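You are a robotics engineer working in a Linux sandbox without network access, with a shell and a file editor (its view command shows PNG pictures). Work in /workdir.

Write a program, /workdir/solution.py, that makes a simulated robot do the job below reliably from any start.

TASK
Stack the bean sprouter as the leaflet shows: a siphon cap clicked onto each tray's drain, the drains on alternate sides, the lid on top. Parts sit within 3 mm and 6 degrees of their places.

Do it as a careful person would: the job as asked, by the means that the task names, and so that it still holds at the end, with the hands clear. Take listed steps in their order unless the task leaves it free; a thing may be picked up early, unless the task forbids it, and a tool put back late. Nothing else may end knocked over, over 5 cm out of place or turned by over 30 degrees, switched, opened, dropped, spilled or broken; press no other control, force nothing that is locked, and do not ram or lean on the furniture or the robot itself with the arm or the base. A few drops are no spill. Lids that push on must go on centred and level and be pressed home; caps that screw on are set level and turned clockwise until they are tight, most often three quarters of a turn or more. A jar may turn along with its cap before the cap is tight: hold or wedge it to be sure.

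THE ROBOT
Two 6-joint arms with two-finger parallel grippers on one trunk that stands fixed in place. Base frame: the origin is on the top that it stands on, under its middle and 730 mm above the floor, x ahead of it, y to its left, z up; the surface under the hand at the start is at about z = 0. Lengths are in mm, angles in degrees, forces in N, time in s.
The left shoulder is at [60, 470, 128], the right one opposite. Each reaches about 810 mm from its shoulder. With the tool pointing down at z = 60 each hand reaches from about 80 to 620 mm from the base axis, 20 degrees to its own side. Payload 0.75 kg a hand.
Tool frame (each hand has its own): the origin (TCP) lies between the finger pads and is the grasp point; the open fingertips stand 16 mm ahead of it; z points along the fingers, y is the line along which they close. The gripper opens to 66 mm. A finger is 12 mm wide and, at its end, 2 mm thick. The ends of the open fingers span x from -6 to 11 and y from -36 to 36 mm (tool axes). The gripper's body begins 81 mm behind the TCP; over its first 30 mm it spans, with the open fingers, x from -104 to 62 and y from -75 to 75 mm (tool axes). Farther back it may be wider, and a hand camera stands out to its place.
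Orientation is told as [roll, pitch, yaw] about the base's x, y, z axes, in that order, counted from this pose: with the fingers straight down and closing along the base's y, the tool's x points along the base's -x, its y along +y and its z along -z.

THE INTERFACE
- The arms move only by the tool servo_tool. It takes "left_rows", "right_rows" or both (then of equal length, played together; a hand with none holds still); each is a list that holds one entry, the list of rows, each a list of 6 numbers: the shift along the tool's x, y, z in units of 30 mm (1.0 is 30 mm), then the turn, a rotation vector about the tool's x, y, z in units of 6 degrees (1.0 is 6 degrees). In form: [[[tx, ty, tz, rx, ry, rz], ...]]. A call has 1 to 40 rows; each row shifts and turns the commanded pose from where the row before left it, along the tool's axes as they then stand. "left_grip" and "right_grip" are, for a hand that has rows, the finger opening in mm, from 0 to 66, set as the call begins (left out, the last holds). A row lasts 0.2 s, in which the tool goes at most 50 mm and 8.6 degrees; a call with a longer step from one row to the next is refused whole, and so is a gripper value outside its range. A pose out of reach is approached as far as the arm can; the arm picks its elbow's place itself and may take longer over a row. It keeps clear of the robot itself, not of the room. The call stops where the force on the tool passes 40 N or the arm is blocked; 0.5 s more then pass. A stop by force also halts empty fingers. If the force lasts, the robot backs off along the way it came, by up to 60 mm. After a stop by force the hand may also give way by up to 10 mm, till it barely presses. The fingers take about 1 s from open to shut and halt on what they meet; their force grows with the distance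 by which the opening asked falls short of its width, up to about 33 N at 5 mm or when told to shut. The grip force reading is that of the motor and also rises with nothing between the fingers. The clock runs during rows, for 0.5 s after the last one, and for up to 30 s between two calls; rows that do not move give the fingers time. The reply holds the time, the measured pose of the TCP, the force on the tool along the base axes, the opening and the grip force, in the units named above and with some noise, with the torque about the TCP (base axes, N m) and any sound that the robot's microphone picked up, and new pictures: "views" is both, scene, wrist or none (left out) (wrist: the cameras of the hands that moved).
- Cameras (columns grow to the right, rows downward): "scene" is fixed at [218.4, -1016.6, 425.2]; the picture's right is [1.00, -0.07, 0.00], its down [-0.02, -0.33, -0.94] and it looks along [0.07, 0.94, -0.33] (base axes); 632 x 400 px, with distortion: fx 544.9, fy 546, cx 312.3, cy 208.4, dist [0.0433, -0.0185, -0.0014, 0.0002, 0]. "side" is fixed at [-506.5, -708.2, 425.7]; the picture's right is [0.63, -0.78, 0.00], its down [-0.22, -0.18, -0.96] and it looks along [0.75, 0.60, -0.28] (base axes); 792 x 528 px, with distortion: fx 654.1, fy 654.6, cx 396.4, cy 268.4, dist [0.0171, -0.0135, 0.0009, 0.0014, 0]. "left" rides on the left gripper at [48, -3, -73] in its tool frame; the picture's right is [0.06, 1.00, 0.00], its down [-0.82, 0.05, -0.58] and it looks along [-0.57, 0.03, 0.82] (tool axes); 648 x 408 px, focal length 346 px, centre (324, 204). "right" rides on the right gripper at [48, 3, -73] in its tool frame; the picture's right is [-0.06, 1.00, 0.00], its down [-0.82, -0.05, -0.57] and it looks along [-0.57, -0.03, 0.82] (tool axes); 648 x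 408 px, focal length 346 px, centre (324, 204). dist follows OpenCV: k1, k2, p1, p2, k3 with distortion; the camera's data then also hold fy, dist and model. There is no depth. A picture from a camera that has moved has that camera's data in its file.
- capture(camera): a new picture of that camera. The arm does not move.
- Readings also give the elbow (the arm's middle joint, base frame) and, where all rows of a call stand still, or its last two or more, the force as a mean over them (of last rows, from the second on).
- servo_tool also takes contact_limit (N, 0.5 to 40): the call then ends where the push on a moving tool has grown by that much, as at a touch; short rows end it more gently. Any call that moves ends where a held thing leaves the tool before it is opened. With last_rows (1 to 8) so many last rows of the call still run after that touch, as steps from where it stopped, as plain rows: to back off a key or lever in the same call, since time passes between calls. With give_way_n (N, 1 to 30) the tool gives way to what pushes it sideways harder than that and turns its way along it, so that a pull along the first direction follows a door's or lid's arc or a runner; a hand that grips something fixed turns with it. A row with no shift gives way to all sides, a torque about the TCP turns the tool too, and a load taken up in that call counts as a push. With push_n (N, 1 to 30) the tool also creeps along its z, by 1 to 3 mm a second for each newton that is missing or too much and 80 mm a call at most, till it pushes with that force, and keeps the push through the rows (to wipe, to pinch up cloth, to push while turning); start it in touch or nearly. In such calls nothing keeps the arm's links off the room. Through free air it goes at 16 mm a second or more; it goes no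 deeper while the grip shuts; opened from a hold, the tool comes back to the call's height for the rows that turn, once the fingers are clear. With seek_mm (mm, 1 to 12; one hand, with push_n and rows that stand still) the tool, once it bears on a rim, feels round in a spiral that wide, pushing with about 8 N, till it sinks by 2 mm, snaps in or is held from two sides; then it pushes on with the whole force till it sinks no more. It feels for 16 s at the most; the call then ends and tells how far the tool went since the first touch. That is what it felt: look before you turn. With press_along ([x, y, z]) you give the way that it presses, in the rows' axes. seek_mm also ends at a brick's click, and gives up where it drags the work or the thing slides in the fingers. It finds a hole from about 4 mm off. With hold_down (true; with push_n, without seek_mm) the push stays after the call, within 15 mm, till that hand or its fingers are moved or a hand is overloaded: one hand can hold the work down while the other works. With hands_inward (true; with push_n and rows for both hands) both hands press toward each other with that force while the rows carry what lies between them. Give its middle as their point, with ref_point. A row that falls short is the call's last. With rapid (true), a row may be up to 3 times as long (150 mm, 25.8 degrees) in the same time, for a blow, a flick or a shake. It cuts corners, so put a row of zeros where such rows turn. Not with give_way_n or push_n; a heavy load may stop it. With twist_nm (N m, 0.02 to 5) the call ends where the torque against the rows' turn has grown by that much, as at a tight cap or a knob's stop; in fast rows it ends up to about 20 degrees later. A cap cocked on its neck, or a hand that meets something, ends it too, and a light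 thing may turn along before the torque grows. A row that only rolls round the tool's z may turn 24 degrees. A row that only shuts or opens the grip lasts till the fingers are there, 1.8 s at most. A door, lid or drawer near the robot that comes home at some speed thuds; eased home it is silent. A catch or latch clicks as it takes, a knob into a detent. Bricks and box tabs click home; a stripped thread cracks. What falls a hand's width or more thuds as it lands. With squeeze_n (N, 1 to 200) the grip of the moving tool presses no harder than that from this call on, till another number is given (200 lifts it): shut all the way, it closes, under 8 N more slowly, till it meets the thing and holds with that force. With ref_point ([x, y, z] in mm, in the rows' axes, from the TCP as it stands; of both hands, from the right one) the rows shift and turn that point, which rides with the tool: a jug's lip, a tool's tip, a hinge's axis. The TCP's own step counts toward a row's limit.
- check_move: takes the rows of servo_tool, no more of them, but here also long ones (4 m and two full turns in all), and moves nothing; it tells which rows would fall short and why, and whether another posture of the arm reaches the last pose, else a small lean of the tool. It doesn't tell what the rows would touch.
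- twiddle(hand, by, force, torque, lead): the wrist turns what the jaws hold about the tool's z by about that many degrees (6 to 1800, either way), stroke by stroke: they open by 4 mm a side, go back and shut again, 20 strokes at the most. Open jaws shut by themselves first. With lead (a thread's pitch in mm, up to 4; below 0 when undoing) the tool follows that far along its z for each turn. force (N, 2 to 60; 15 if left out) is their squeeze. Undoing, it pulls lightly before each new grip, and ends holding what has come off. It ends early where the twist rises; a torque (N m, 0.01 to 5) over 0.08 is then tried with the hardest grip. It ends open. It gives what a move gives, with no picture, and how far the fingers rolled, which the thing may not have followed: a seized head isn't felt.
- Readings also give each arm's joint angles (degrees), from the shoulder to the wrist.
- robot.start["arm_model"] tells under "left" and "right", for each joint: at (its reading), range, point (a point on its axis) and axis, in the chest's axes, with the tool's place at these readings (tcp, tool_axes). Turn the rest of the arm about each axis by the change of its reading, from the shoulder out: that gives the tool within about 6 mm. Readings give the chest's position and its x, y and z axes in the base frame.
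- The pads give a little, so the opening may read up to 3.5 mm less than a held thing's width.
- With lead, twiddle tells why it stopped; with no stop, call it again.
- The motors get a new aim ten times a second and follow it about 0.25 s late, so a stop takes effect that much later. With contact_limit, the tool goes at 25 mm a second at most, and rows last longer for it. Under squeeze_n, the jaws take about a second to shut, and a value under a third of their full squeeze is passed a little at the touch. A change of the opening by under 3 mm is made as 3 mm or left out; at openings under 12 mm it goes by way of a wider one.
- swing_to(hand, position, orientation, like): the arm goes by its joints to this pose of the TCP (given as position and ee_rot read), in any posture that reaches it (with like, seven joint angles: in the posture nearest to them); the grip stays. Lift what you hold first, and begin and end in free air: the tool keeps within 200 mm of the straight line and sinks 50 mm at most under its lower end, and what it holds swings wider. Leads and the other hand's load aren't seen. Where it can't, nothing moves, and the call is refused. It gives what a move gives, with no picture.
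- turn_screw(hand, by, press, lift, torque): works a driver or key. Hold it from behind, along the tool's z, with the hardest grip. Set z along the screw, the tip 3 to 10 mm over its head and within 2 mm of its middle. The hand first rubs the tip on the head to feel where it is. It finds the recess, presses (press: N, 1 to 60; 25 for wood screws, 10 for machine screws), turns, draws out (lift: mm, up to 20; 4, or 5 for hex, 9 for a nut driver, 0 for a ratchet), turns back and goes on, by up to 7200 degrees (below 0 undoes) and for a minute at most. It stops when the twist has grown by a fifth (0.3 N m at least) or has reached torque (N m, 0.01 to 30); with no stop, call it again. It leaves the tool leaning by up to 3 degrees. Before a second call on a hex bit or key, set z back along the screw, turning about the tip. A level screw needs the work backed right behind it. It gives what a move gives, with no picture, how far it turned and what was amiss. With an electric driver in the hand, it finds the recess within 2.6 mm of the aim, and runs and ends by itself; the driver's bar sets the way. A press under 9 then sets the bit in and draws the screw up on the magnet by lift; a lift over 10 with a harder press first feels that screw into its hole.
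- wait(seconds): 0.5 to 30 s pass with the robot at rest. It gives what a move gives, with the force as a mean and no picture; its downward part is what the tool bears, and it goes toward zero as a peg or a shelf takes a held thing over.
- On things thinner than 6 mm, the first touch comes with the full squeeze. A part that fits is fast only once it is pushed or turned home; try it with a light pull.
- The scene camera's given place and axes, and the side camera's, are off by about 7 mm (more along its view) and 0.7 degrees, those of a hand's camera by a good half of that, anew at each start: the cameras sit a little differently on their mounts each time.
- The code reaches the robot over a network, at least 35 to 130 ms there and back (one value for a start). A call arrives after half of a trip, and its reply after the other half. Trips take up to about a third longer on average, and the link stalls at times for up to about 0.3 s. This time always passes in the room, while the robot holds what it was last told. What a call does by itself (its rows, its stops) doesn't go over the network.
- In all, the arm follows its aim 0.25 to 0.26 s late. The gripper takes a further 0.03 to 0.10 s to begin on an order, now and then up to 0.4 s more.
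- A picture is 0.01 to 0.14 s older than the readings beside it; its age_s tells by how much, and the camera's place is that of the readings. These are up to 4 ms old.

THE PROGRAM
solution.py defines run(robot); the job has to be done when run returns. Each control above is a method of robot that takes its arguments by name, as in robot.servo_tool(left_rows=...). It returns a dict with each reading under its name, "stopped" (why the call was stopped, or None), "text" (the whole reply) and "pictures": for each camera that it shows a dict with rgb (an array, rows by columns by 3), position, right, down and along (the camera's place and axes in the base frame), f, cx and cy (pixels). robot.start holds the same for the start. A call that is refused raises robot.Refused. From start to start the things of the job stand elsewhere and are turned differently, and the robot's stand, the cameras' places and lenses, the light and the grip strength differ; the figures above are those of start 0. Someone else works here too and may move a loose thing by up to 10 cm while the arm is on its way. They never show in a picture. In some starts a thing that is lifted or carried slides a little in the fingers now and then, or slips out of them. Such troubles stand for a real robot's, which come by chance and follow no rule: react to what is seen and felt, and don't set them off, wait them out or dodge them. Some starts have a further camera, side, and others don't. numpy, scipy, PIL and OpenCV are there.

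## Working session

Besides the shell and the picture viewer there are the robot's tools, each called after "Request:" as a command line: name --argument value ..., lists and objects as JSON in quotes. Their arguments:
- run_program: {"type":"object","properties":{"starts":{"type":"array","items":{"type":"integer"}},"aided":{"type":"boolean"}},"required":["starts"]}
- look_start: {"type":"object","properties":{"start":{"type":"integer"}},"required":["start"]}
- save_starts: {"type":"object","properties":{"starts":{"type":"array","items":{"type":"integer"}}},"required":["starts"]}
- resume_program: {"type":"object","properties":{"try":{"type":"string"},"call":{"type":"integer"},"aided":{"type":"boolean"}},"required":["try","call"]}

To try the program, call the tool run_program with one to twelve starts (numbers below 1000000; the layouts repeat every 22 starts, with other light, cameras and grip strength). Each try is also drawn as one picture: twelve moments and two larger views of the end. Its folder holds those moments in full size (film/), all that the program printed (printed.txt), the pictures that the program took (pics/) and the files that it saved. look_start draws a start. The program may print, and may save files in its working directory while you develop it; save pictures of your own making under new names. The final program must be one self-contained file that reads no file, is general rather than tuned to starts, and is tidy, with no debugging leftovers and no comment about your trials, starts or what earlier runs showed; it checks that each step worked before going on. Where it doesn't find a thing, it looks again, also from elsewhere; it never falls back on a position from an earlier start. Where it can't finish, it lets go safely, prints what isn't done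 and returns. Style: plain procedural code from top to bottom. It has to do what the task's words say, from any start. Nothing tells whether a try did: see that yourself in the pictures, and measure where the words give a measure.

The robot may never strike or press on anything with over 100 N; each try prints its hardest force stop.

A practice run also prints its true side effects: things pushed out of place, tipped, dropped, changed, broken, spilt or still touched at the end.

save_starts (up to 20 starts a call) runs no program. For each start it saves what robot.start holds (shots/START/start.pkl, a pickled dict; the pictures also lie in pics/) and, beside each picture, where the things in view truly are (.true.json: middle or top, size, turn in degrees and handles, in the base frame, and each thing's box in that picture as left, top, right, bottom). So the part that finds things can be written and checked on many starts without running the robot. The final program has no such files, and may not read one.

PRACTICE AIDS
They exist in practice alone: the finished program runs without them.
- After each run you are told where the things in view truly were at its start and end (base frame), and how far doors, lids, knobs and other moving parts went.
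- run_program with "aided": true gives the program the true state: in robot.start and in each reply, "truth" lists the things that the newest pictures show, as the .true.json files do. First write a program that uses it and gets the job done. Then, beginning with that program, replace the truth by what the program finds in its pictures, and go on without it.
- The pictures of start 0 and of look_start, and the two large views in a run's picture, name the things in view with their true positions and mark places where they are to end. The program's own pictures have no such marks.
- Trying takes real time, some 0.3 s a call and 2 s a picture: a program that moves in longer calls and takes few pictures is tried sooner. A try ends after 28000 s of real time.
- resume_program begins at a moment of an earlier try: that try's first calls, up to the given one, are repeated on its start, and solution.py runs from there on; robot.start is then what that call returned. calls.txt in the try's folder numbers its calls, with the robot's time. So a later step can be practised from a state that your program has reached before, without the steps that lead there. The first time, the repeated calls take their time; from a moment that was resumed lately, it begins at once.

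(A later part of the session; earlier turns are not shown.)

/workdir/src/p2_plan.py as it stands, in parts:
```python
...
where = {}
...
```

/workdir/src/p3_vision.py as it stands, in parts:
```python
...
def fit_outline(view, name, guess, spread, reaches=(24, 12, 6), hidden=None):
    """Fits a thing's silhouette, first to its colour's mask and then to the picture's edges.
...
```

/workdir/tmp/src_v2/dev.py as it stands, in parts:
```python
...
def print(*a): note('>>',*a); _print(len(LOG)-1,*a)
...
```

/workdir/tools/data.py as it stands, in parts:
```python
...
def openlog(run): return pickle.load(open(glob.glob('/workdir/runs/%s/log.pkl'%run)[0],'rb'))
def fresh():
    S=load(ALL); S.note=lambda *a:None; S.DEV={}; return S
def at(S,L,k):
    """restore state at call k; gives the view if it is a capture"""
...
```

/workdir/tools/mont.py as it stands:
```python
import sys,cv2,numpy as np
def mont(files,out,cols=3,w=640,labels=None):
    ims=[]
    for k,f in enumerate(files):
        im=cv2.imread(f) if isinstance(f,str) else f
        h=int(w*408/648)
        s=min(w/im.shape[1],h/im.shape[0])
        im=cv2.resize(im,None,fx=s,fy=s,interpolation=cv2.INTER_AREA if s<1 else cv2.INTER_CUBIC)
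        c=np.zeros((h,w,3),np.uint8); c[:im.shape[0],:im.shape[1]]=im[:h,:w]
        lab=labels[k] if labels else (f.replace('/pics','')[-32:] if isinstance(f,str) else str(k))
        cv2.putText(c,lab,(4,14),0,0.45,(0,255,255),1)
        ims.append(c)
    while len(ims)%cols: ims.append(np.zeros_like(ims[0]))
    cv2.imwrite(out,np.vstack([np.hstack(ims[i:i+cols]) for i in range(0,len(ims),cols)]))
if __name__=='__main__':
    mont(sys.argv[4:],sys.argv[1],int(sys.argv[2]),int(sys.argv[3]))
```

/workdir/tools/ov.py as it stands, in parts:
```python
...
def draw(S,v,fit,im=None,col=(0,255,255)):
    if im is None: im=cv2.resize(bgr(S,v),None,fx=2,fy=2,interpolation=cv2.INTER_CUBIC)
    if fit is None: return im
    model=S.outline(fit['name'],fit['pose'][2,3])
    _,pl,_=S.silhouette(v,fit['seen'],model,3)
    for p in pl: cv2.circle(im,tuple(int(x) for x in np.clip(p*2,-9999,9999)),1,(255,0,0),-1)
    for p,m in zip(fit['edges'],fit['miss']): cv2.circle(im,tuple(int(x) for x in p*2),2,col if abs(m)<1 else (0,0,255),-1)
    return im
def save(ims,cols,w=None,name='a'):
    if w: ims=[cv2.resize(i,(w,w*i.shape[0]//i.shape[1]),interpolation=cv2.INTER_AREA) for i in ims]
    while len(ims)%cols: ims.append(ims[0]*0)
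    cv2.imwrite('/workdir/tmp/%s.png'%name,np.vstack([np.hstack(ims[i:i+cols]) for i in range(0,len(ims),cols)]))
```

```bash
cd /workdir; cat src/p6_steps.py src/dev.py
```

```text
# ---------------------------------------------------------------- looking for things

SURVEY = [(380, -390, -20, 15, 360), (370, -420, -90, 20, 350), (190, -390, -120, 25, 340), (260, -200, -90, 20, 330),
          (400, -120, 10, 15, 330), (300, -30, 20, 30, 360), (330, -180, 45, 25, 360), (230, 0, 90, 30, 350),
          (240, -10, 150, 25, 330), (160, -160, 180, 20, 340), (310, -370, 130, 10, 330)]


def views_from(hand, poses):
    """Pictures from those of the poses to which there is a free way."""
    views = []
    for pose in poses:
        if find_way(hand, pose):
            go(hand, pose)
            views.append(look(hand))
    go(hand, park(hand))
    return views


def sweep(hand, turned=0):
    """Pictures of this hand's half of the table."""
    side = SIDE[hand]
    return views_from(hand, [view_pose(hand, (x, y * side, 20), bearing * side + turned, slant, distance)
                             for x, y, bearing, slant, distance in SURVEY])


def views_round(hand, place):
    """Pictures of a place from three sides."""
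    poses = [pose for pose, _, _ in viewpoints(hand, place, (15, 30), 340, obstacles(hand), 12)]
    chosen = sorted(poses, key=lambda pose: travel(hand, pose))[:1]
    while 0 < len(chosen) < 3:
        chosen.append(max(poses, key=lambda pose: min(np.linalg.norm(pose - other) for other in chosen)))
    return views_from(hand, chosen)


def look_at(hand, target, slants, distance, cost=lambda bearing, slant: 0):
    """A picture of the target from the viewpoint that is best for the cost and the way to it."""
    options = [(cost(bearing, slant) + travel(hand, pose), pose)
               for pose, bearing, slant in viewpoints(hand, target, slants, distance, obstacles(hand))]
    if not options:
        raise Retry('the %s hand has no room to look' % hand)
    go(hand, min(options, key=lambda option: option[0])[1])
    return look(hand)


def nearer_hand(place):
    return 'left' if place[1] > 0 else 'right'


def loose_caps():
    return [name for name in where if name.startswith('cap')]


def tidy(pose):
    """A cap's pose with a small lean taken for a fault of the eye."""
    axis = pose[:3, 2]
    return cap_frame(pose[:3, 3], posture(pose) * UP if posture(pose) else unit(axis * [1, 1, abs(axis[2]) > .17]))


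def note_caps(views):
    """Notes the caps in the views that are not known yet. True if all are known then."""
    for place in red_places(views):
        names = [name for name in ('cap0', 'cap1', 'cap2') if name not in where]
        known = [where[name][:3, 3] for name in loose_caps()] + [carry(where[name], DRAIN) for name in capped]
        if len(known) < 3 and all(np.linalg.norm((place - other)[:2]) > 15 for other in known):
            found = fit_cap(views, place)
            if found and all(np.linalg.norm(found[0][:3, 3] - other) > 15 for other in known):
                where[names[0]] = tidy(found[0])
    return len(loose_caps()) + len(capped) >= 3


def move_stack(pose):
    """Notes a new place for the stack, from the pose of its top part."""
    change = level(pose, 0) @ inverse(level(where[stack[-1]], 0))
    for name in stack:
        where[name] = change @ where[name]


def note_box(views, name):
    """Notes a tray's, the dish's or the lid's new pose, on the table or on the stack. True if the views show it."""
    old = where[name]
    area = (np.linalg.norm(GRID[..., :2] - old[:2, 3], axis=2) < 260).astype(np.float32)
    for other in ('dish', 'lid'):
        area = blank_out(area, where[other], 75, 55) if name in ('dish', 'lid') and other != name else area
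    heights = [old[2, 3]] if name in stack else [0, 15, where[stack[-1]][2, 3] + TOP[stack[-1]]]
    score, _, fits = max((find_box(views, name, area, (20, 20, 8, 8, 8, 10), z) for z in heights), key=lambda f: f[0])
    if not fits:
        return False
    pose = facing(max(fits, key=merit)['pose'], old)
    if name in TRAYS and name not in capped and sprout_side(views, name, pose) < 0:
        pose = pose @ turn(2, 180)
    note('found', name, pose[:3, 3], heading(pose[:3, 0]), lean(pose), score)
    if name in stack:
        move_stack(pose)
    else:
        where[name] = level(pose, 0) if lean(pose) < 4 and pose[2, 3] < 6 else pose
    return True


def find_again(name):
    """Looks for a lost thing round its last place, then all over the table."""
    place = where[name][:3, 3]
    hand, views = nearer_hand(place - [0, 60 * name.startswith('cap'), 0]), []
    if name.startswith('cap'):
        del where[name]
    for stage in range(3):
        views += views_round(hand, place + 10 * UP) if stage == 0 else sweep(hand if stage == 1 else OTHER[hand])
        if name == 'rack':
            return note_rack(views, np.linalg.norm(GRID - place, axis=2) < 200)
        if note_box(views, name) if name in TOP else note_caps(views):
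            return None
    if name in TOP:
        raise GiveUp('the %s is nowhere to be seen' % name)
    return None


def miss(name):
    """Gives the present step up, as a thing is not where it should be."""
    lost.append(name)
    raise Retry('%s is not where it was' % name)


def expect_nothing_moved():
    if lost:
        raise Retry('%s has moved' % lost[0])


def survey(_):
    views = []
    for turned in (0, 15):
        views += sweep('left', turned) + sweep('right', turned)
        where.clear()
        make_sense_of(views)
        missing = [name for name in TOP if name not in where]
        if not missing and note_caps(views):
            break
    lost.clear()
    if missing:
        raise GiveUp('not found: ' + ', '.join(missing))


# ---------------------------------------------------------------- taking and letting go

def holds(hand):
    size = arm[hand]['size']
    return max(size - 4, .6) < opening(hand) < size + 2.5


def take(hand, name, grasp, width, size, pose):
    """Goes down from just above the grasp, shuts the fingers and lifts; pose is the thing's."""
    check(hand, settle(hand, raised(grasp, 22), 1.5, 3))
    slide(hand, raised(grasp, 2), width)
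    check(hand, settle(hand, grasp, 1.2, 3))
    set_grip(hand, 0)
    arm[hand].update(size=size, width=width)
    note('grip', name, opening(hand), to_steps(inverse(grasp) @ tool(hand))[:3])
    if not holds(hand):
        miss(name)
    where[name] = pose
    arm[hand].update(load=name, held=inverse(tool(hand)) @ pose)
    slide(hand, raised(tool(hand), 25))


def let_go(hand, width, height=40):
    where[arm[hand]['load']] = tool(hand) @ arm[hand]['held']
    arm[hand]['load'] = None
    set_grip(hand, width)
    slide(hand, raised(tool(hand), height))


def put_down(hand, goal):
    """Sets the load down from just above its goal."""
    name, pose = arm[hand]['load'], goal @ inverse(arm[hand]['held'])
    slide(hand, raised(pose, 4))
    check(hand, settle(hand, raised(pose, -1), 1.2, 3))
    let_go(hand, min(arm[hand]['width'], opening(hand) + 18), 35)
    where[name] = shift(*where[name][:2, 3] - goal[:2, 3], 0) @ goal


def drop_off(hand):
    """Lowers the load onto whatever is below it and lets go."""
    name, boxes = arm[hand]['load'], obstacles(hand)
    points, depth = carry(tool(hand), np.vstack([load_points(hand), hand_points(opening(hand))])), 0
    while min(distances(points - depth * UP, boxes).min(), points[:, 2].min() - depth) > 1:
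        depth += 1
    follow(hand, line(hand, tool(hand), raised(tool(hand), -depth)), 8.)
    lost.append(name)
    let_go(hand, min(opening(hand) + 18, 66))


def clear_hand(hand):
    """Puts back what the hand holds, or notes it as lost where it fell, and parks the hand."""
    state, name = arm[hand], arm[hand]['load']
    if name:
        set_grip(hand, 0)
        spins = range(0, 360, 30) if name.startswith('cap') else [0]
        goals = (shift(*where[name][:3, 3]) @ turn(2, spin) @ shift(*-where[name][:3, 3]) @ where[name] for spin in spins)
        goal = next((goal for goal in goals if find_way(hand, raised(goal, 30) @ inverse(state['held']))), None)
        if not holds(hand):
            where[name], state['load'] = level(tool(hand) @ state['held'], 0), None
            lost.append(name)
        elif goal is None:
            drop_off(hand)
        else:
            go(hand, raised(goal, 30) @ inverse(state['held']), 20.)
            put_down(hand, goal)
    if np.linalg.norm(tool(hand)[:3, 3] - park(hand)[:3, 3]) > 25:
        if state['grip'] == 0 and opening(hand) > .6:
            set_grip(hand, min(opening(hand) + 14, 66))
        go(hand, park(hand))
    if state['grip'] < 66:
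        set_grip(hand, 66)


# ---------------------------------------------------------------- trays and lid

def seats_of(name):
    """A tray's drain has to be on the other side than the one below. The first goes the way round that suits all."""
    pose = seat(name, where[BELOW[name]])
    if name != 'green':
        return [pose @ turn(2, 180)] + [pose] * (name == 'lid')

    def ease(first):
        layers = [raised(first, 40 * k) @ turn(2, 180 * k) for k in range(3)]
        scores = [plan_carry(nearer_hand(where[tray][:3, 3]), tray, [layers[k]], dict(zip(TRAYS[:k], layers)))[0]
                  for k, tray in enumerate(TRAYS)]
        stretch = np.linalg.norm(carry(layers[2], DRAIN)[:2] - [60, -470])
        return sum(scores) + 2 * min(scores) - max(0, stretch - 480) / 3

    return [max((pose, pose @ turn(2, 180)), key=ease)]


def plan_box(name):
    """Looks at a tray or the lid. Gives the hand, the grasp and the seat for it."""
    seats, hand = seats_of(name), nearer_hand(where[name][:3, 3])
    hand = max(HANDS, key=lambda other: plan_carry(other, name, seats)[0] + 8 * (other == hand))
    view = look_at(hand, where[name][:3, 3] + 20 * UP, (15, 30), 280)
    fit = fit_outline(view, name, where[name], (15, 15, 4, 1.5, 1.5, 8), (45, 24, 12, 6))
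    if not fit or fit['match'] < .5:
        miss(name)
    note('look', name, to_steps(inverse(where[name]) @ fit['pose']), round(fit['match'], 2), round(fit['whole'], 2), '%.1f' % sprout_side([view], name, fit['pose']))
    where[name] = fit['pose']
    if name in TRAYS and sprout_side([view], name, fit['pose']) < -.5:
        where[name] = where[name] @ turn(2, 180)
    expect_nothing_moved()
    score, grasp, goal = plan_carry(hand, name, seats)
    if grasp is None:
        raise Retry('no grasp takes the %s to its seat' % name)
    note('plan', hand, '%.0f' % score, (grasp @ PAD)[:3, 3], '%.0f' % lean(grasp @ DOWN))
    return hand, grasp, goal


def take_box(hand, name, grasp):
    go(hand, raised(where[name] @ grasp, 45))
    fit = fit_outline(look(hand), name, where[name], (8, 8, 2, 1, 1, 4), (20, 10, 6))
    note('above', fit and (to_steps(inverse(where[name]) @ fit['pose']), round(fit['match'], 2), round(fit['whole'], 2)))
    if not fit or fit['match'] < .4 or np.linalg.norm(fit['pose'][:3, 3] - where[name][:3, 3]) > 9:
        miss(name)
    expect_nothing_moved()
    take(hand, name, where[name] @ grasp, 40 if name == 'lid' else 34, 16 if name == 'lid' else 3, where[name])


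def watch_pose(eye, name, holder):
    """Where the idle hand goes to see the other one, whose tool is at the holder's pose, set a part on the stack."""
    lower_pose = where[BELOW[name]]
    target = lower_pose[:3, 3] + 40 * UP

    def cost(viewpoint):
        pose, bearing, slant = viewpoint
        askew = abs((bearing - heading(lower_pose[:3, 0]) + 90) % 180 - 90)
        return (abs(askew - 20) / 2 + abs(wrap(bearing - heading(holder[:3, 3] - target))) / 6 + abs(slant - 45) / 2
                + max(0, 15 - in_range(solve(eye, pose))))

    options = list(viewpoints(eye, target, (35, 45, 55), 290, obstacles(eye, other_at=holder), 23))
    if not options:
        raise Retry('the %s hand has no room to watch' % eye)
    return min(options, key=cost)[0]


def wiggle(hand, goal, radius):
    """Takes the load round its goal in a spiral."""
    share = np.linspace(0, 1, 33)[1:]
    sizes = radius * np.minimum(1, np.minimum(2 * share, 6 * (1 - share)))
    path = [goal @ shift(size * np.cos(angle), size * np.sin(angle), 0) @ turn(2, .3 * size * np.sin(angle * 5 / 3))
            for size, angle in zip(sizes, 6 * np.pi * share)]
    check(hand, follow(hand, [solve(hand, pose @ inverse(arm[hand]['held'])) for pose in path], 2.))


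def gap(goal, pose):
    """How far the highest corner stands above its seat."""
    return carry(inverse(goal) @ pose, ring(75, 55, 5, 0, 2))[:, 2].max()


def watch(hand):
    """The pose of this hand's load as the other hand's camera sees it."""
    state = arm[hand]
    fit = fit_outline(look(OTHER[hand]), state['load'], tool(hand) @ state['held'], (6, 6, 6, 3, 3, 3), (40, 24, 12, 6))
    if not fit or fit['match'] < .4:
        raise Retry('the %s is not seen in the hand' % state['load'])
    state['held'] = inverse(tool(hand)) @ fit['pose']
    note('  watch', to_steps(inverse(DEV['goal']) @ fit['pose']), round(fit['match'], 2), 'gap %.1f' % gap(DEV['goal'], fit['pose']))
    return fit['pose']


def stack_up(name):
    """Sets a tray or the lid on the stack, while the other hand's camera guides it and checks its seat."""
    hand, grasp, goal = plan_box(name)
    eye, below, state = OTHER[hand], BELOW[name], arm[hand]
    go(eye, watch_pose(eye, name, goal @ grasp))
    take_box(hand, name, grasp)
    DEV['tag'] = 'ref ' + name
    fit = fit_outline(look(eye), below, where[below], (8, 8, 4, .5, .5, 5))
    DEV['tag'] = 'set ' + name
    if not fit or fit['match'] < .5:
        miss(below)
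    note('ref', to_steps(inverse(where[below]) @ fit['pose']), round(fit['match'], 2), round(fit['whole'], 2))
    goal = DEV['goal'] = facing(seat(name, fit['pose']), goal)
    move_stack(fit['pose'])
    go(hand, raised(goal, 32) @ inverse(state['held']))
    watch(hand)
    for within, rounds in ((2, 3), (.9, 12)):
        check(hand, settle(hand, over(hand, raised(goal, FOOT) @ inverse(state['held']), 6), within, rounds, .3))
        watch(hand)
    expect_nothing_moved()
    check(hand, lower(hand, (goal @ inverse(state['held']))[2, 3] - 1))
    for radius in (3, 5, None):
        if gap(goal, watch(hand)) < 4.3:
            break
        if radius is None:
            raise Retry('the %s does not go into its seat' % name)
        wiggle(hand, raised(goal, -1), radius)
    let_go(hand, 40 if name == 'lid' else 26)
    DEV['tag'] = 'after ' + name
    fit = fit_outline(look(eye), name, where[name], (4, 4, 4, 2, 2, 3), (12, 6))
    DEV['tag'] = ''
    if not fit or fit['match'] < .4 or gap(goal, fit['pose']) > 4.3:
        miss(name)
    note('after', to_steps(inverse(goal) @ fit['pose']), round(fit['match'], 2), 'gap %.1f' % gap(goal, fit['pose']))
    where[name] = facing(seat(name, where[below]), goal)
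    stack.append(name)
    move_stack(fit['pose'])


# ---------------------------------------------------------------- caps

def inspect_cap(hand, name):
    """Looks at a cap's end from close by, to be sure of its place and of where its mouth is."""
    pose = where[name]
    view = look_at(hand, pose[:3, 3], (25, 40, 52), 200,
                   lambda bearing, slant: -600 * min(abs((turn(2, bearing) @ turn(1, -slant))[:3, 2] @ pose[:3, 2]), .8))
    fits = cap_fits([view], pose)
    if not fits:
        miss(name)
    seen, vote = blend(fits, pose, (3, 3, 3, 4, 4, 4)), bore_vote(fits[0])
    note('inspect', name, pose[:3, 3], to_steps(inverse(pose) @ seen), 'vote %.2f' % vote, round(fits[0]['match'], 2))
    where[name] = tidy(cap_frame(seen[:3, 3], seen[:3, 2] * (1 if vote > 0 else -1)))
    expect_nothing_moved()


def take_cap(hand, name, width, grasp, cap):
    set_grip(hand, width)
    go(hand, raised(grasp, 35))
    fits = cap_fits([look(hand)], cap)
    seen = blend(fits, cap, (3, 3, 3, 5, 5, 5))
    note('above cap', seen[:3, 3] - cap[:3, 3], 'axis %.0f' % lean(inverse(cap) @ seen), fits and ('vote %.2f' % bore_vote(fits[0]), round(fits[0]['match'], 2)))
    if not fits or lean(inverse(cap) @ seen) > 12 or bore_vote(fits[0]) < -.5:
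        miss(name)
    expect_nothing_moved()
    move = shift(*seen[:3, 3] - cap[:3, 3])
    take(hand, name, move @ grasp, width, 23 if abs(grasp[:3, 1] @ cap[:3, 2]) > .7 else 18, move @ cap)


def see_held_cap(hand):
    """A picture from the hand, by which the cap's pose between the fingers is brought up to date."""
    state, view = arm[hand], look(hand)
    if not holds(hand):
        raise Retry('the cap has left the fingers')
    for pivot in (0, 25, -25):
        guess = tool_of(view) @ PAD @ turn(1, pivot) @ inverse(PAD) @ state['held']
        fit = fit_outline(view, 'cap', guess, (3, .5, 3, 1, 8, 1), (24, 12, 6, 4))
        note('  in hand', pivot, fit and (to_steps(inverse(state['held']) @ state['mount'] @ fit['seen']), round(fit['match'], 2), round(fit['whole'], 2)))
        if fit and fit['match'] > .5:
            state['held'] = state['mount'] @ fit['seen']
            break
    return view


def cap_edge(view):
    """The picture row at which the held cap's top ends between the fingers."""
    state = arm[view['hand']]
    middle = project(view, carry(inverse(state['mount']) @ state['held'], CAP_LENGTH / 2 * UP))
    red = pixels(mask_of(view, 'cap'), middle + np.stack(np.meshgrid(np.arange(-5, 6.), np.arange(60.)), -1))
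    return middle[1] + red.mean(1).sum()


def move_cap(hand, name, width, grasp, cap, goal):
    take_cap(hand, name, width, grasp, cap)
    go(hand, raised(goal, 30) @ inverse(arm[hand]['held']), 20.)
    DEV['tag'] = 'put'
    see_held_cap(hand)
    DEV['tag'] = ''
    expect_nothing_moved()
    put_down(hand, goal)
    where[name] = tidy(where[name])


def see_drain(view, tray):
    """Notes the stack's place from a picture that shows a part of the top tray, and gives the top of its drain."""
    fit = fit_outline(view, tray, where[tray], (8, 8, 2, .5, .5, 3), (40, 20, 10, 6))
    note('  tray', fit and (to_steps(inverse(where[tray]) @ fit['pose']), round(fit['match'], 2), round(fit['whole'], 2)))
    if not fit or fit['match'] < .4:
        miss(tray)
    move_stack(fit['pose'])
    return carry(fit['pose'], DRAIN)


def slip_on(tray):
    """Slips the held cap over the tray's drain and lets go."""
    state, name, lifted = arm['right'], arm['right']['load'], tool('right')
    mouth, edge = shift(0, 0, -CAP_LENGTH / 2), None
    for aside in ((0, 0), (0, 0), (0, 0), (2, 0), (-2, 0), (0, 2), (0, -2)):
        if edge is None:
            DEV['tag'] = 'lifted'
            edge = cap_edge(see_held_cap('right'))
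            room, goal = best_spin(where[tray] @ shift(*DRAIN), state['held'], obstacles('right'))
            note('  spin', '%.0f' % room, '%.0f' % lean(goal @ inverse(state['held']) @ DOWN))
            if room < 2:
                raise Retry('the cap has turned in the fingers')
            go('right', raised(goal, 55) @ inverse(state['held'] @ mouth))
        DEV['tag'] = 'hover ' + tray
        view = look('right')
        DEV['tag'] = 'slip ' + tray
        note('  edge %.1f' % (cap_edge(view) - edge))
        if abs(cap_edge(view) - edge) > 4 or not holds('right'):
            go('right', lifted)
            edge = None
            continue
        goal[:3, 3] = see_drain(view, tray)
        expect_nothing_moved()
        pose = goal @ shift(*aside, 0) @ inverse(state['held'] @ mouth)
        slide('right', raised(pose, 10))
        check('right', settle('right', over('right', pose, 6), .8, 16, .25))
        note('  aim', (tool('right') @ state['held'] @ mouth)[:3, 3] - goal[:3, 3], cap_truth(tray))
        stopped = lower('right', pose[2, 3] - 6, 1)
        for _ in range(2):
            if not stopped and tool('right')[2, 3] > pose[2, 3] - 7:
                stopped = bear_down('right', 4)
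        note('  low', (tool('right') @ state['held'] @ mouth)[:3, 3] - goal[:3, 3], cap_truth(tray))
        if tool('right')[2, 3] < pose[2, 3] - 5:
            capped.append(tray)
            state['load'] = None
            del where[name]
            set_grip('right', 28)
            return slide('right', raised(tool('right'), 50))
        check('right', stopped)
        slide('right', raised(pose, 55))
    raise Retry('the cap does not go over the drain')


def next_move(name):
    """Hand and plan of the move that brings a cap nearer to standing free on its mouth; None if there is none."""
    boxes = obstacles('right', [name], other_at=park('left'))
    plan = plan_standing(name, boxes) or plan_laying('right', name, boxes, boxes)
    if plan:
        return 'right', plan
    plan = plan_laying('left', name, obstacles('left', [name], other_at=park('right')), boxes)
    return plan and ('left', plan)


def bring_cap(tray):
    """Gets a loose cap to stand on its mouth, takes it from above and slips it over the tray's drain."""
    if not loose_caps():
        note_caps(sweep('right', 15) + sweep('left', 15))

    def ease(name):
        grasps = cap_grasps(name, [0, 20, -20], obstacles('right', [name]))
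        in_tray = any(np.linalg.norm((where[name] - where[other])[:2, 3]) < 55 for other in TRAYS)
        return (grasps[0][0] if grasps else -20) + 100 * in_tray + 10 * posture(where[name])

    name = next((name for name in sorted(loose_caps(), key=ease, reverse=True)
                 if plan_fitting(name, tray, obstacles('right', [name])) or next_move(name)), None)
    if name is None:
        raise GiveUp('no loose cap is within reach')
    inspect_cap(nearer_hand(where[name][:3, 3] - [0, 60, 0]), name)
    for _ in range(4):
        plan = plan_fitting(name, tray, obstacles('right', [name], other_at=park('left')))
        move = ('right', plan) if plan else next_move(name)
        if not move:
            break
        clear_hand(OTHER[move[0]])
        if plan:
            take_cap('right', name, *plan)
            return slip_on(tray)
        move_cap(move[0], name, *move[1])
    raise Retry('there is no way to take the cap')


def press_cap(tray):
    """Presses the cap on the drain home with the shut fingertips."""
    boxes = obstacles('right')
    tips = shift(0, 0, -6)
    poses = [pinch(carry(where[tray], DRAIN) + 12 * UP, bearing, tilt) @ tips
             for bearing in range(0, 360, 15) for tilt in (0, 15, -15)]
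    pose = max(poses, key=lambda pose: min(room_for('right', pose, 0, boxes, 55), 15) - travel('right', pose) / 5)
    go('right', raised(pose, 45))
    DEV['tag'] = 'press ' + tray
    view = look('right')
    drain = see_drain(view, tray)
    top = drain + np.vstack([ring(r, r, r, 8) for r in (2, 4, 6)])
    red = pixels(mask_of(view, 'cap'), project(view, carry(inverse(camera_of(view)), top))).mean()
    note('  on drain', red, cap_truth(tray))
    if red < .7:
        capped.remove(tray)
        name = next(name for name in ('cap0', 'cap1', 'cap2') if name not in where)
        where[name] = shift(*drain)
        miss(name)
    pose = shift(*drain + 12 * UP - carry(pose @ inverse(tips) @ PAD, [0, 0, 0])) @ pose
    slide('right', raised(pose, 10), 0)
    check('right', settle('right', raised(pose, 6), 1.2, 6, .3))
    stopped = lower('right', pose[2, 3] - 5, 1)
    for depth in range(8):
        if stopped or 'snap' in ' '.join(sounds):
            break
        stopped = bear_down('right', 4)
    note('  pressed', depth, (tool('right') - pose)[:3, 3], set(sounds), reading['right_contact_force'], reading['stopped'], cap_truth(tray))
    slide('right', raised(pose, 45))
    look('right')
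    DEV['tag'] = ''
    if 'snap' not in ' '.join(sounds):
        raise Retry('the cap has not clicked')


def fit_siphon(tray):
    if tray not in capped:
        sounds.clear()
        bring_cap(tray)
    press_cap(tray)


# ---------------------------------------------------------------- the job

def persist(step, name, tries=8):
    """Does a step, and begins it anew, with empty hands and all lost things found, when it goes wrong."""
    for _ in range(tries):
        try:
            for hand in sorted(HANDS, key=lambda hand: arm[hand]['load'] is not None):
                clear_hand(hand)
            while lost:
                if lost[0] in where:
                    find_again(lost[0])
                lost[:] = [other for other in lost if other != lost[0]]
            return step(name)
        except (Retry, robot.Refused) as trouble:
            print('Trying again: %s.' % trouble)
    raise GiveUp('it went wrong %d times' % tries)


def withdraw(hand):
    """Empties the hand and takes it away, as far as that can be done."""
    for way_out in (clear_hand, drop_off, clear_hand):
        try:
            if way_out is clear_hand or arm[hand]['load']:
                way_out(hand)
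        except (Retry, robot.Refused) as trouble:
            print('While letting go: %s.' % trouble)


def run(given):
    global robot
    robot = given
    begin_arms()
    steps = [('find the parts', survey, None)]
    for tray in TRAYS:
        steps += [('stack the %s tray' % tray, stack_up, tray), ('click a cap into the %s tray' % tray, fit_siphon, tray)]
    steps += [('put the lid on', stack_up, 'lid'), ('clear the hands', lambda _: None, None)]
    for done, (_, step, name) in enumerate(steps):
        try:
            note('==', _)
            persist(step, name)
        except GiveUp as reason:
            for hand in HANDS:
                withdraw(hand)
            print('Giving up: %s. Not done: %s.' % (reason, '; '.join(words for words, _, _ in steps[done:])))
            return
    print('The sprouter is stacked.')


# ---- development wrapper
import pickle, time, os, sys, traceback
LOG=[]; DEV={'tag':''}
np.set_printoptions(suppress=True,precision=1,linewidth=170,legacy='1.25')
class Logged:
    def __init__(s,r): s.r=r; s.start=r.start; s.Refused=r.Refused; LOG.append(dict(name='start',args={},r=r.start,tag=''))
    def __getattr__(s,name):
        def call(**a):
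            r=getattr(s.r,name)(**a)
            LOG.append(dict(name=name,args=a,r=r,tag=DEV['tag'],cmd={h:arm[h].get('command') for h in HANDS},where=dict(where),arm={h:dict(arm[h]) for h in HANDS},state=(list(stack),list(capped),list(lost))))
            if r.get('truth'): DEV['truth']=r['truth']
            if r.get('stopped') or r.get('heard'): note('!!',(r.get('stopped') or '')[:90],r.get('heard',''))
            return r
        return call
def truth(name): return [t for t in DEV['truth'] or [] if name in t['name']]
def cap_truth(tray):
    t=truth(tray); c=truth('siphon')
    if not t or not c: return ''
    d=carry(shift(*t[0]['centre'])@turn(2,t[0]['yaw']),[45,0,2]); c=min(c,key=lambda c:np.linalg.norm(c['centre']-d))
    return 'T%s t%d'%(c['centre']-d+[0,0,-11.5],c['tilt'])
def start_number(): return int(os.getcwd().split('start')[-1].split('_')[0])
NOTES=[]
def note(*a): NOTES.append(" ".join(" ".join(str(x) for x in (len(LOG)-1,)+a).replace("array(","").replace("(","").replace(")","").replace(",","").split()))
_print=print
def print(*a): note('>>',*a); _print(len(LOG)-1,*a)
_run=run
def run(r):
    DEV['truth']=r.start.get('truth')
    try: _run(Logged(r))
    except Exception: note(traceback.format_exc()); raise
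    finally:
        pickle.dump(LOG,open('log.pkl','wb')); open('notes.txt','w').write('\n'.join(NOTES)+'\n')
def restore(run,k):
    e=pickle.load(open('/workdir/runs/%s/log.pkl'%run,'rb'))[k]; where.update(e['where']); reading.update(e['r']); stack[:],capped[:],lost[:]=e['state']
    for h in HANDS:
        arm[h].update(e['arm'][h])
        if e['r'].get('stopped') and h+'_rows' in e['args']: arm[h].update(command=forward(h,motors(h)),bias=np.zeros(6))
```

```bash
cd /workdir; cat tools/data.py tools/ov.py tools/show.py tools/calls.py tools/build.py; ls tools runs | tail -120
```

```text
import sys,glob,pickle,time; sys.path.insert(0,'/workdir/tools')
import numpy as np, cv2
from build import load
from mont import mont
np.set_printoptions(suppress=True,precision=2,linewidth=170)
cv2.setNumThreads(1)
def logs(st): return pickle.load(open(sorted(glob.glob(f'/workdir/runs/009_start{st}/log.pkl')+glob.glob(f'/workdir/runs/01[01]_start{st}/log.pkl'))[0],'rb'))
def views_of(S,L,tag):
    V=[]
    for e in L:
        if e['tag']!=tag: continue
        S.reading.update(e['r'])
        for h in e['r']['pictures']:
            if len(e['args'][h+'_rows'][0])==40 and np.abs(e['args'][h+'_rows'][0][-1]).max()>1e-6: continue
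            V.append(S.view_of(h,e['r']))
    return V
def true_poses(S,L):
    out={}; k=0; T=[]
    for e in L:
        for t in e['r'].get('truth',[]):
            if not any(u['name']==t['name'] and np.allclose(u['centre'],t['centre'],atol=3) for u in T): T.append(t)
    for t in T:
        for n in ('dish','green','yellow','orange','lid','rack','leaflet'):
            if n in t['name']: out[n]=S.shift(*t['centre'][:2],0)@S.turn(2,t['yaw']+(90 if n=='rack' else 0))
        if 'siphon' in t['name']: out['cap%d'%k]=t; k+=1
    return out
def bgr(S,v): return np.clip(S.image_of(v),0,255).astype(np.uint8)[...,::-1].copy()
ALL=['p1_arm','p2_plan','p3_vision','p4_survey','p4b_caps','p5_move','p6_steps']
def openlog(run): return pickle.load(open(glob.glob('/workdir/runs/%s/log.pkl'%run)[0],'rb'))
def fresh():
    S=load(ALL); S.note=lambda *a:None; S.DEV={}; return S
def at(S,L,k):
    """restore state at call k; gives the view if it is a capture"""
    e=L[k]; S.where.clear(); S.where.update(e['where']); S.stack[:],S.capped[:],S.lost[:]=e['state']
    for h in S.HANDS: S.arm[h].update(e['arm'][h])
    j=k
    while L[j]['name']=='capture': j-=1
    S.reading.update(L[j]['r'])
    if e['name']=='capture': return S.view_of(e['args']['camera'],e['r'])
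import sys; sys.path.insert(0,'/workdir/tools')
from data import *
def draw(S,v,fit,im=None,col=(0,255,255)):
    if im is None: im=cv2.resize(bgr(S,v),None,fx=2,fy=2,interpolation=cv2.INTER_CUBIC)
    if fit is None: return im
    model=S.outline(fit['name'],fit['pose'][2,3])
    _,pl,_=S.silhouette(v,fit['seen'],model,3)
    for p in pl: cv2.circle(im,tuple(int(x) for x in np.clip(p*2,-9999,9999)),1,(255,0,0),-1)
    for p,m in zip(fit['edges'],fit['miss']): cv2.circle(im,tuple(int(x) for x in p*2),2,col if abs(m)<1 else (0,0,255),-1)
    return im
def save(ims,cols,w=None,name='a'):
    if w: ims=[cv2.resize(i,(w,w*i.shape[0]//i.shape[1]),interpolation=cv2.INTER_AREA) for i in ims]
    while len(ims)%cols: ims.append(ims[0]*0)
    cv2.imwrite('/workdir/tmp/%s.png'%name,np.vstack([np.hstack(ims[i:i+cols]) for i in range(0,len(ims),cols)]))
import sys,glob,pickle; sys.path.insert(0,'/workdir/tools')
from data import *
# show.py cols width run:k run:k ...
out=[]; cols,w=int(sys.argv[1]),int(sys.argv[2]); C={}
for a in sys.argv[3:]:
    run,ks=a.split(':')
    if run not in C: C[run]=pickle.load(open(glob.glob('/workdir/runs/%s/log.pkl'%run)[0],'rb'))
    for k in ks.split(','):
        im=list(C[run][int(k)]['r']['pictures'].values())[0]['rgb'][...,::-1].copy(); im=cv2.resize(im,(w,w*408//648),interpolation=cv2.INTER_AREA if w<648 else cv2.INTER_CUBIC); cv2.putText(im,run+':'+k,(5,16),0,.5,(255,255,255),2); cv2.putText(im,run+':'+k,(5,16),0,.5,(0,0,0),1); out.append(im)
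while len(out)%cols: out.append(out[0]*0)
cv2.imwrite('/workdir/tmp/a.png',np.vstack([np.hstack(out[i:i+cols]) for i in range(0,len(out),cols)]))
import sys,glob,pickle; sys.path.insert(0,'/workdir/tools')
from data import *
S=load(['p1_arm']); L=pickle.load(open(glob.glob('/workdir/runs/%s/log.pkl'%sys.argv[1])[0],'rb')); np.set_printoptions(precision=0)
names=sys.argv[4:]
for k in range(int(sys.argv[2]),min(int(sys.argv[3]),len(L))):
    e=L[k]; r=e['r']; t=' '.join('%s%s y%d t%d'%(n,np.array(x['centre']),x['yaw'],x['tilt']) for n in names for x in r.get('truth',[]) if n in x['name'])
    if e['name']=='capture': print(k,'cap',e['args']['camera'],e['tag'],t); continue
    h='left' if 'left_rows' in e['args'] else 'right'; q=np.delete(r[h+'_joint angles'],2)
    print(k,h[0],len(e['args'][h+'_rows'][0]),np.array(r[h+'_position']),q,'cmd',S.solve(h,e['cmd'][h]),'g%.1f'%r[h+'_grip_width'],np.array(r[h+'_contact_force']),t,(r['stopped'] or '')[:60])
import sys
def build(parts,out='/workdir/solution.py'):
    s=''.join(open('/workdir/src/'+p+'.py').read() for p in parts); open(out,'w').write(s); return s
def load(parts,name='sol'):
    import types; m=types.ModuleType(name); 
    for p in parts: exec(compile(open('/workdir/src/'+p+'.py').read(),'/workdir/src/'+p+'.py','exec'),m.__dict__)
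    return m
if __name__=='__main__': build(sys.argv[1:])
runs:
002_start1
004_start0
005_start0
006_start0
006_start3
006_start7
006_start9
007_start0
007_start4
008_start4
008_start9
009_start1
010_start0
010_start10
010_start11
010_start2
010_start3
010_start4
010_start5
010_start6
010_start7
010_start8
010_start9
011_start12
011_start13
011_start14
011_start15
011_start16
011_start17
011_start18
011_start19
011_start20
011_start21
012_start3
013_start3
014_start3
015_start3
016_start3
017_start3
018_start3
018_start4
019_start11
019_start3
019_start4
019_start7
020_start11
020_start3
020_start4
021_start0
021_start1
021_start2
021_start5
021_start6
021_start7
022_start0
022_start1
022_start2
022_start5
022_start6
022_start7

tools:
b2.py
base0.py
base1.py
build.py
cal_extract.py
cal_fit.py
cal_geo.py
cal_geo2.py
calls.py
capv.py
data.py
edge_var.py
ev_bare.py
ev_bore.py
ev_cap.py
ev_caps.py
ev_plan.py
ev_press.py
ev_survey.py
finger_fit.py
fit_self.py
fric.py
glob_cal.py
jit.py
jit2.py
kin0.py
kin1.py
lay2.py
layouts.py
mk.sh
mont.py
ov.py
overlay.py
show.py
stiff.py
v0.py
v1.py
```

```bash
cd /workdir; export OMP_NUM_THREADS=1; cat runs/022_start7/notes.txt | tail -32; python3 tools/show.py 3 648 022_start7:410,455,468 022_start7:471 022_start1:392,410 022_start0:390,423,441
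```

```text
373 in hand 0 [-0.2 -0.6 0.9 -0.2 -0.7 0. ] 0.92 0.44
373 spin 10 1
375 edge 1.0
375 tray [ 0.9 -0.9 1.3 0.2 0.1 0.1] 0.9 0.2
379 aim [-0.4 -0.5 7. ] T[-0.4 -1. 7.5] t1
382 low [ -0.3 0.1 -10.4] T[ -0.4 -0. -10.5] t1
386 tray [-0.1 -0.7 1.2 0.1 0.1 -0.2] 0.98 0.2
386 on drain 1.0 T[ -0.4 -1. -14.5] t0
393 !! snap
393 pressed 4 [-1.4 0.6 -5. ] {'' 'snap'} [1.3 1.7 21.5] None T[ -0.4 -0. -15.5] t3
395 == put the lid on
399 look lid [ 0.1 1.6 0.7 -0.1 -0.5 -0.1] 0.84 0.84 -0.5
399 plan right 22 [ 0. 0. 20.] 10
402 above [-2.1 -0.1 0.4 -0.2 0.4 -0. ] 0.98 0.33
408 grip lid 15.2 [0.6 0.1 0.7]
410 ref [-2. 0.5 1.6 -0.4 -0.1 0.4] 0.67 0.66
412 watch [-6.5 -1.7 37.3 -1.6 -0.2 -0.6] 0.67 gap 39.2
416 watch [-1.2 0.5 9.4 -1.8 0.6 1. ] 0.49 gap 11.8
424 watch [ 0. 0.1 12.2 1.2 -0.9 -1.5] 0.52 gap 14.4
428 >> Trying again: the lid is not seen in the hand.
442 look lid [ 1.3 -6.1 -0.1 -0.2 0.1 -0.3] 0.9 0.8 -0.3
442 plan right 22 [ 0. 0. 20.] 10
445 above [-2.1 -0.3 0.6 -0. 0.3 -0.1] 0.99 0.36
453 grip lid 15.2 [-0.5 0.6 0. ]
455 ref [-4.8 0.9 1.7 0. 1.5 -0.7] 0.78 0.71
457 watch [-8.3 -4.8 37.4 -1.6 0. -1.1] 0.66 gap 39.0
461 watch [-0.5 1.1 10.6 -1.4 0.4 0.9] 0.64 gap 12.4
464 watch [ 0.1 -1. 10.5 0.9 -0.6 -0.9] 0.56 gap 12.0
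468 watch [ 1.7 -2.6 -0.1 0.6 -0.7 -1. ] 0.53 gap 1.3
471 after [ 2.9 -6. 0.3 -0.3 -1.3 -1.5] 0.61 gap 2.4
471 == clear the hands
474 >> The sprouter is stacked.
```

View /workdir/tmp/a.png

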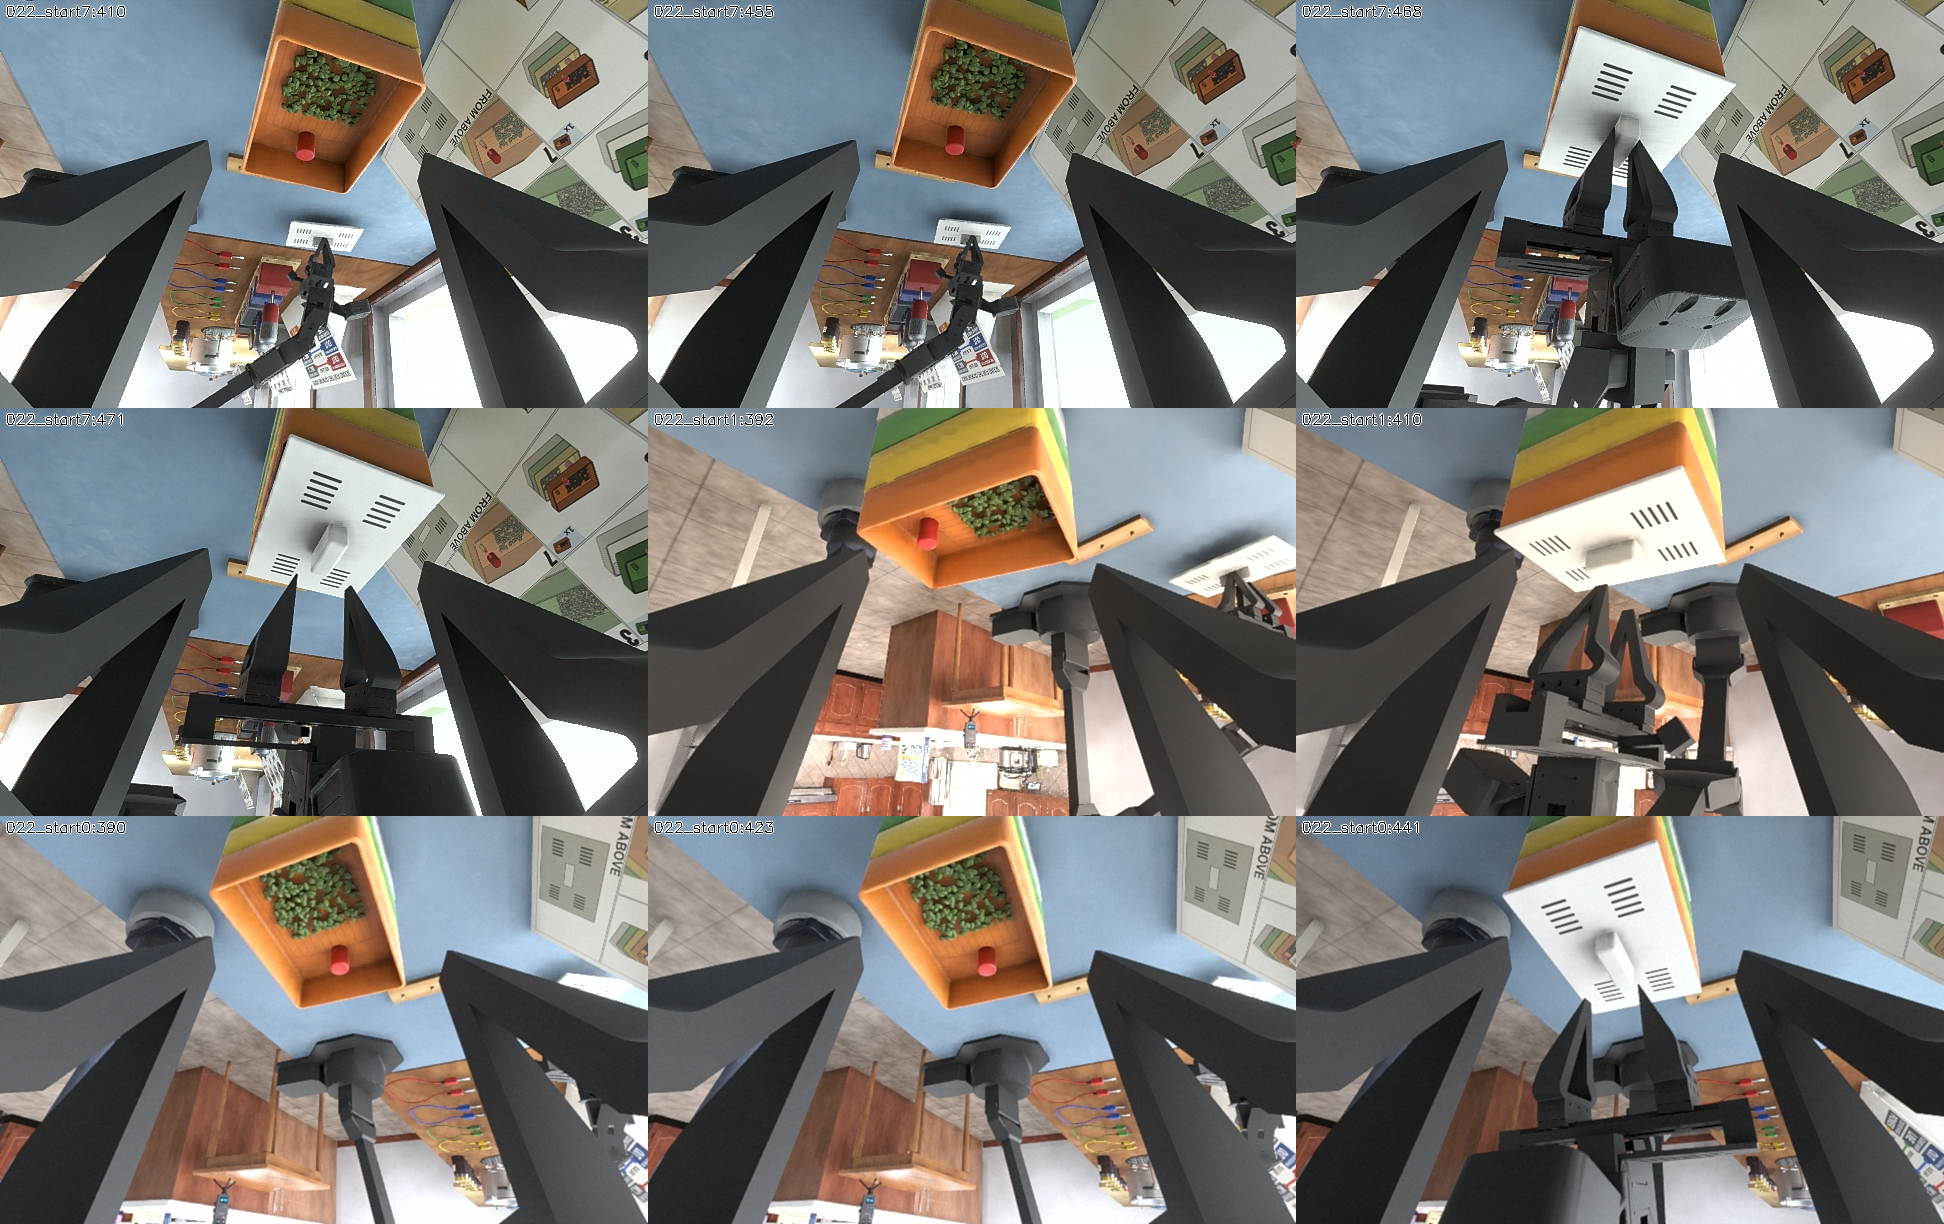

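```bash
cd /workdir; export OMP_NUM_THREADS=1; cat > tmp/t1.py <<'E'
import sys; sys.path.insert(0,'/workdir/tools')
from ov import *
S=fresh(); ims=[]
for run,k,name in [('022_start7',455,'orange'),('022_start7',471,'lid'),('022_start1',392,'orange'),('022_start1',410,'lid'),('022_start0',390,'orange'),('022_start0',441,'lid')]:
    L=openlog(run); v=at(S,L,k)
    if name=='lid': fit=S.fit_outline(v,name,S.where[name],(4,4,4,2,2,3),(12,6))
    else: fit=S.fit_outline(v,name,S.where[name],(8,8,4,.5,.5,5))
    print(run,k,fit['match'],fit['whole'])
    im=draw(S,v,fit); ims.append(im[:440,330:970])
save(ims,2,900)
E
python3 tmp/t1.py
```

```text
022_start7 455 0.7754010695187166 0.7142857142857143
022_start7 471 0.6129032258064516 0.6129032258064516
022_start1 392 0.5123152709359606 0.5123152709359606
022_start1 410 0.43333333333333335 0.42391304347826086
022_start0 390 0.455026455026455 0.41545893719806765
022_start0 441 0.5833333333333334 0.5833333333333334
```

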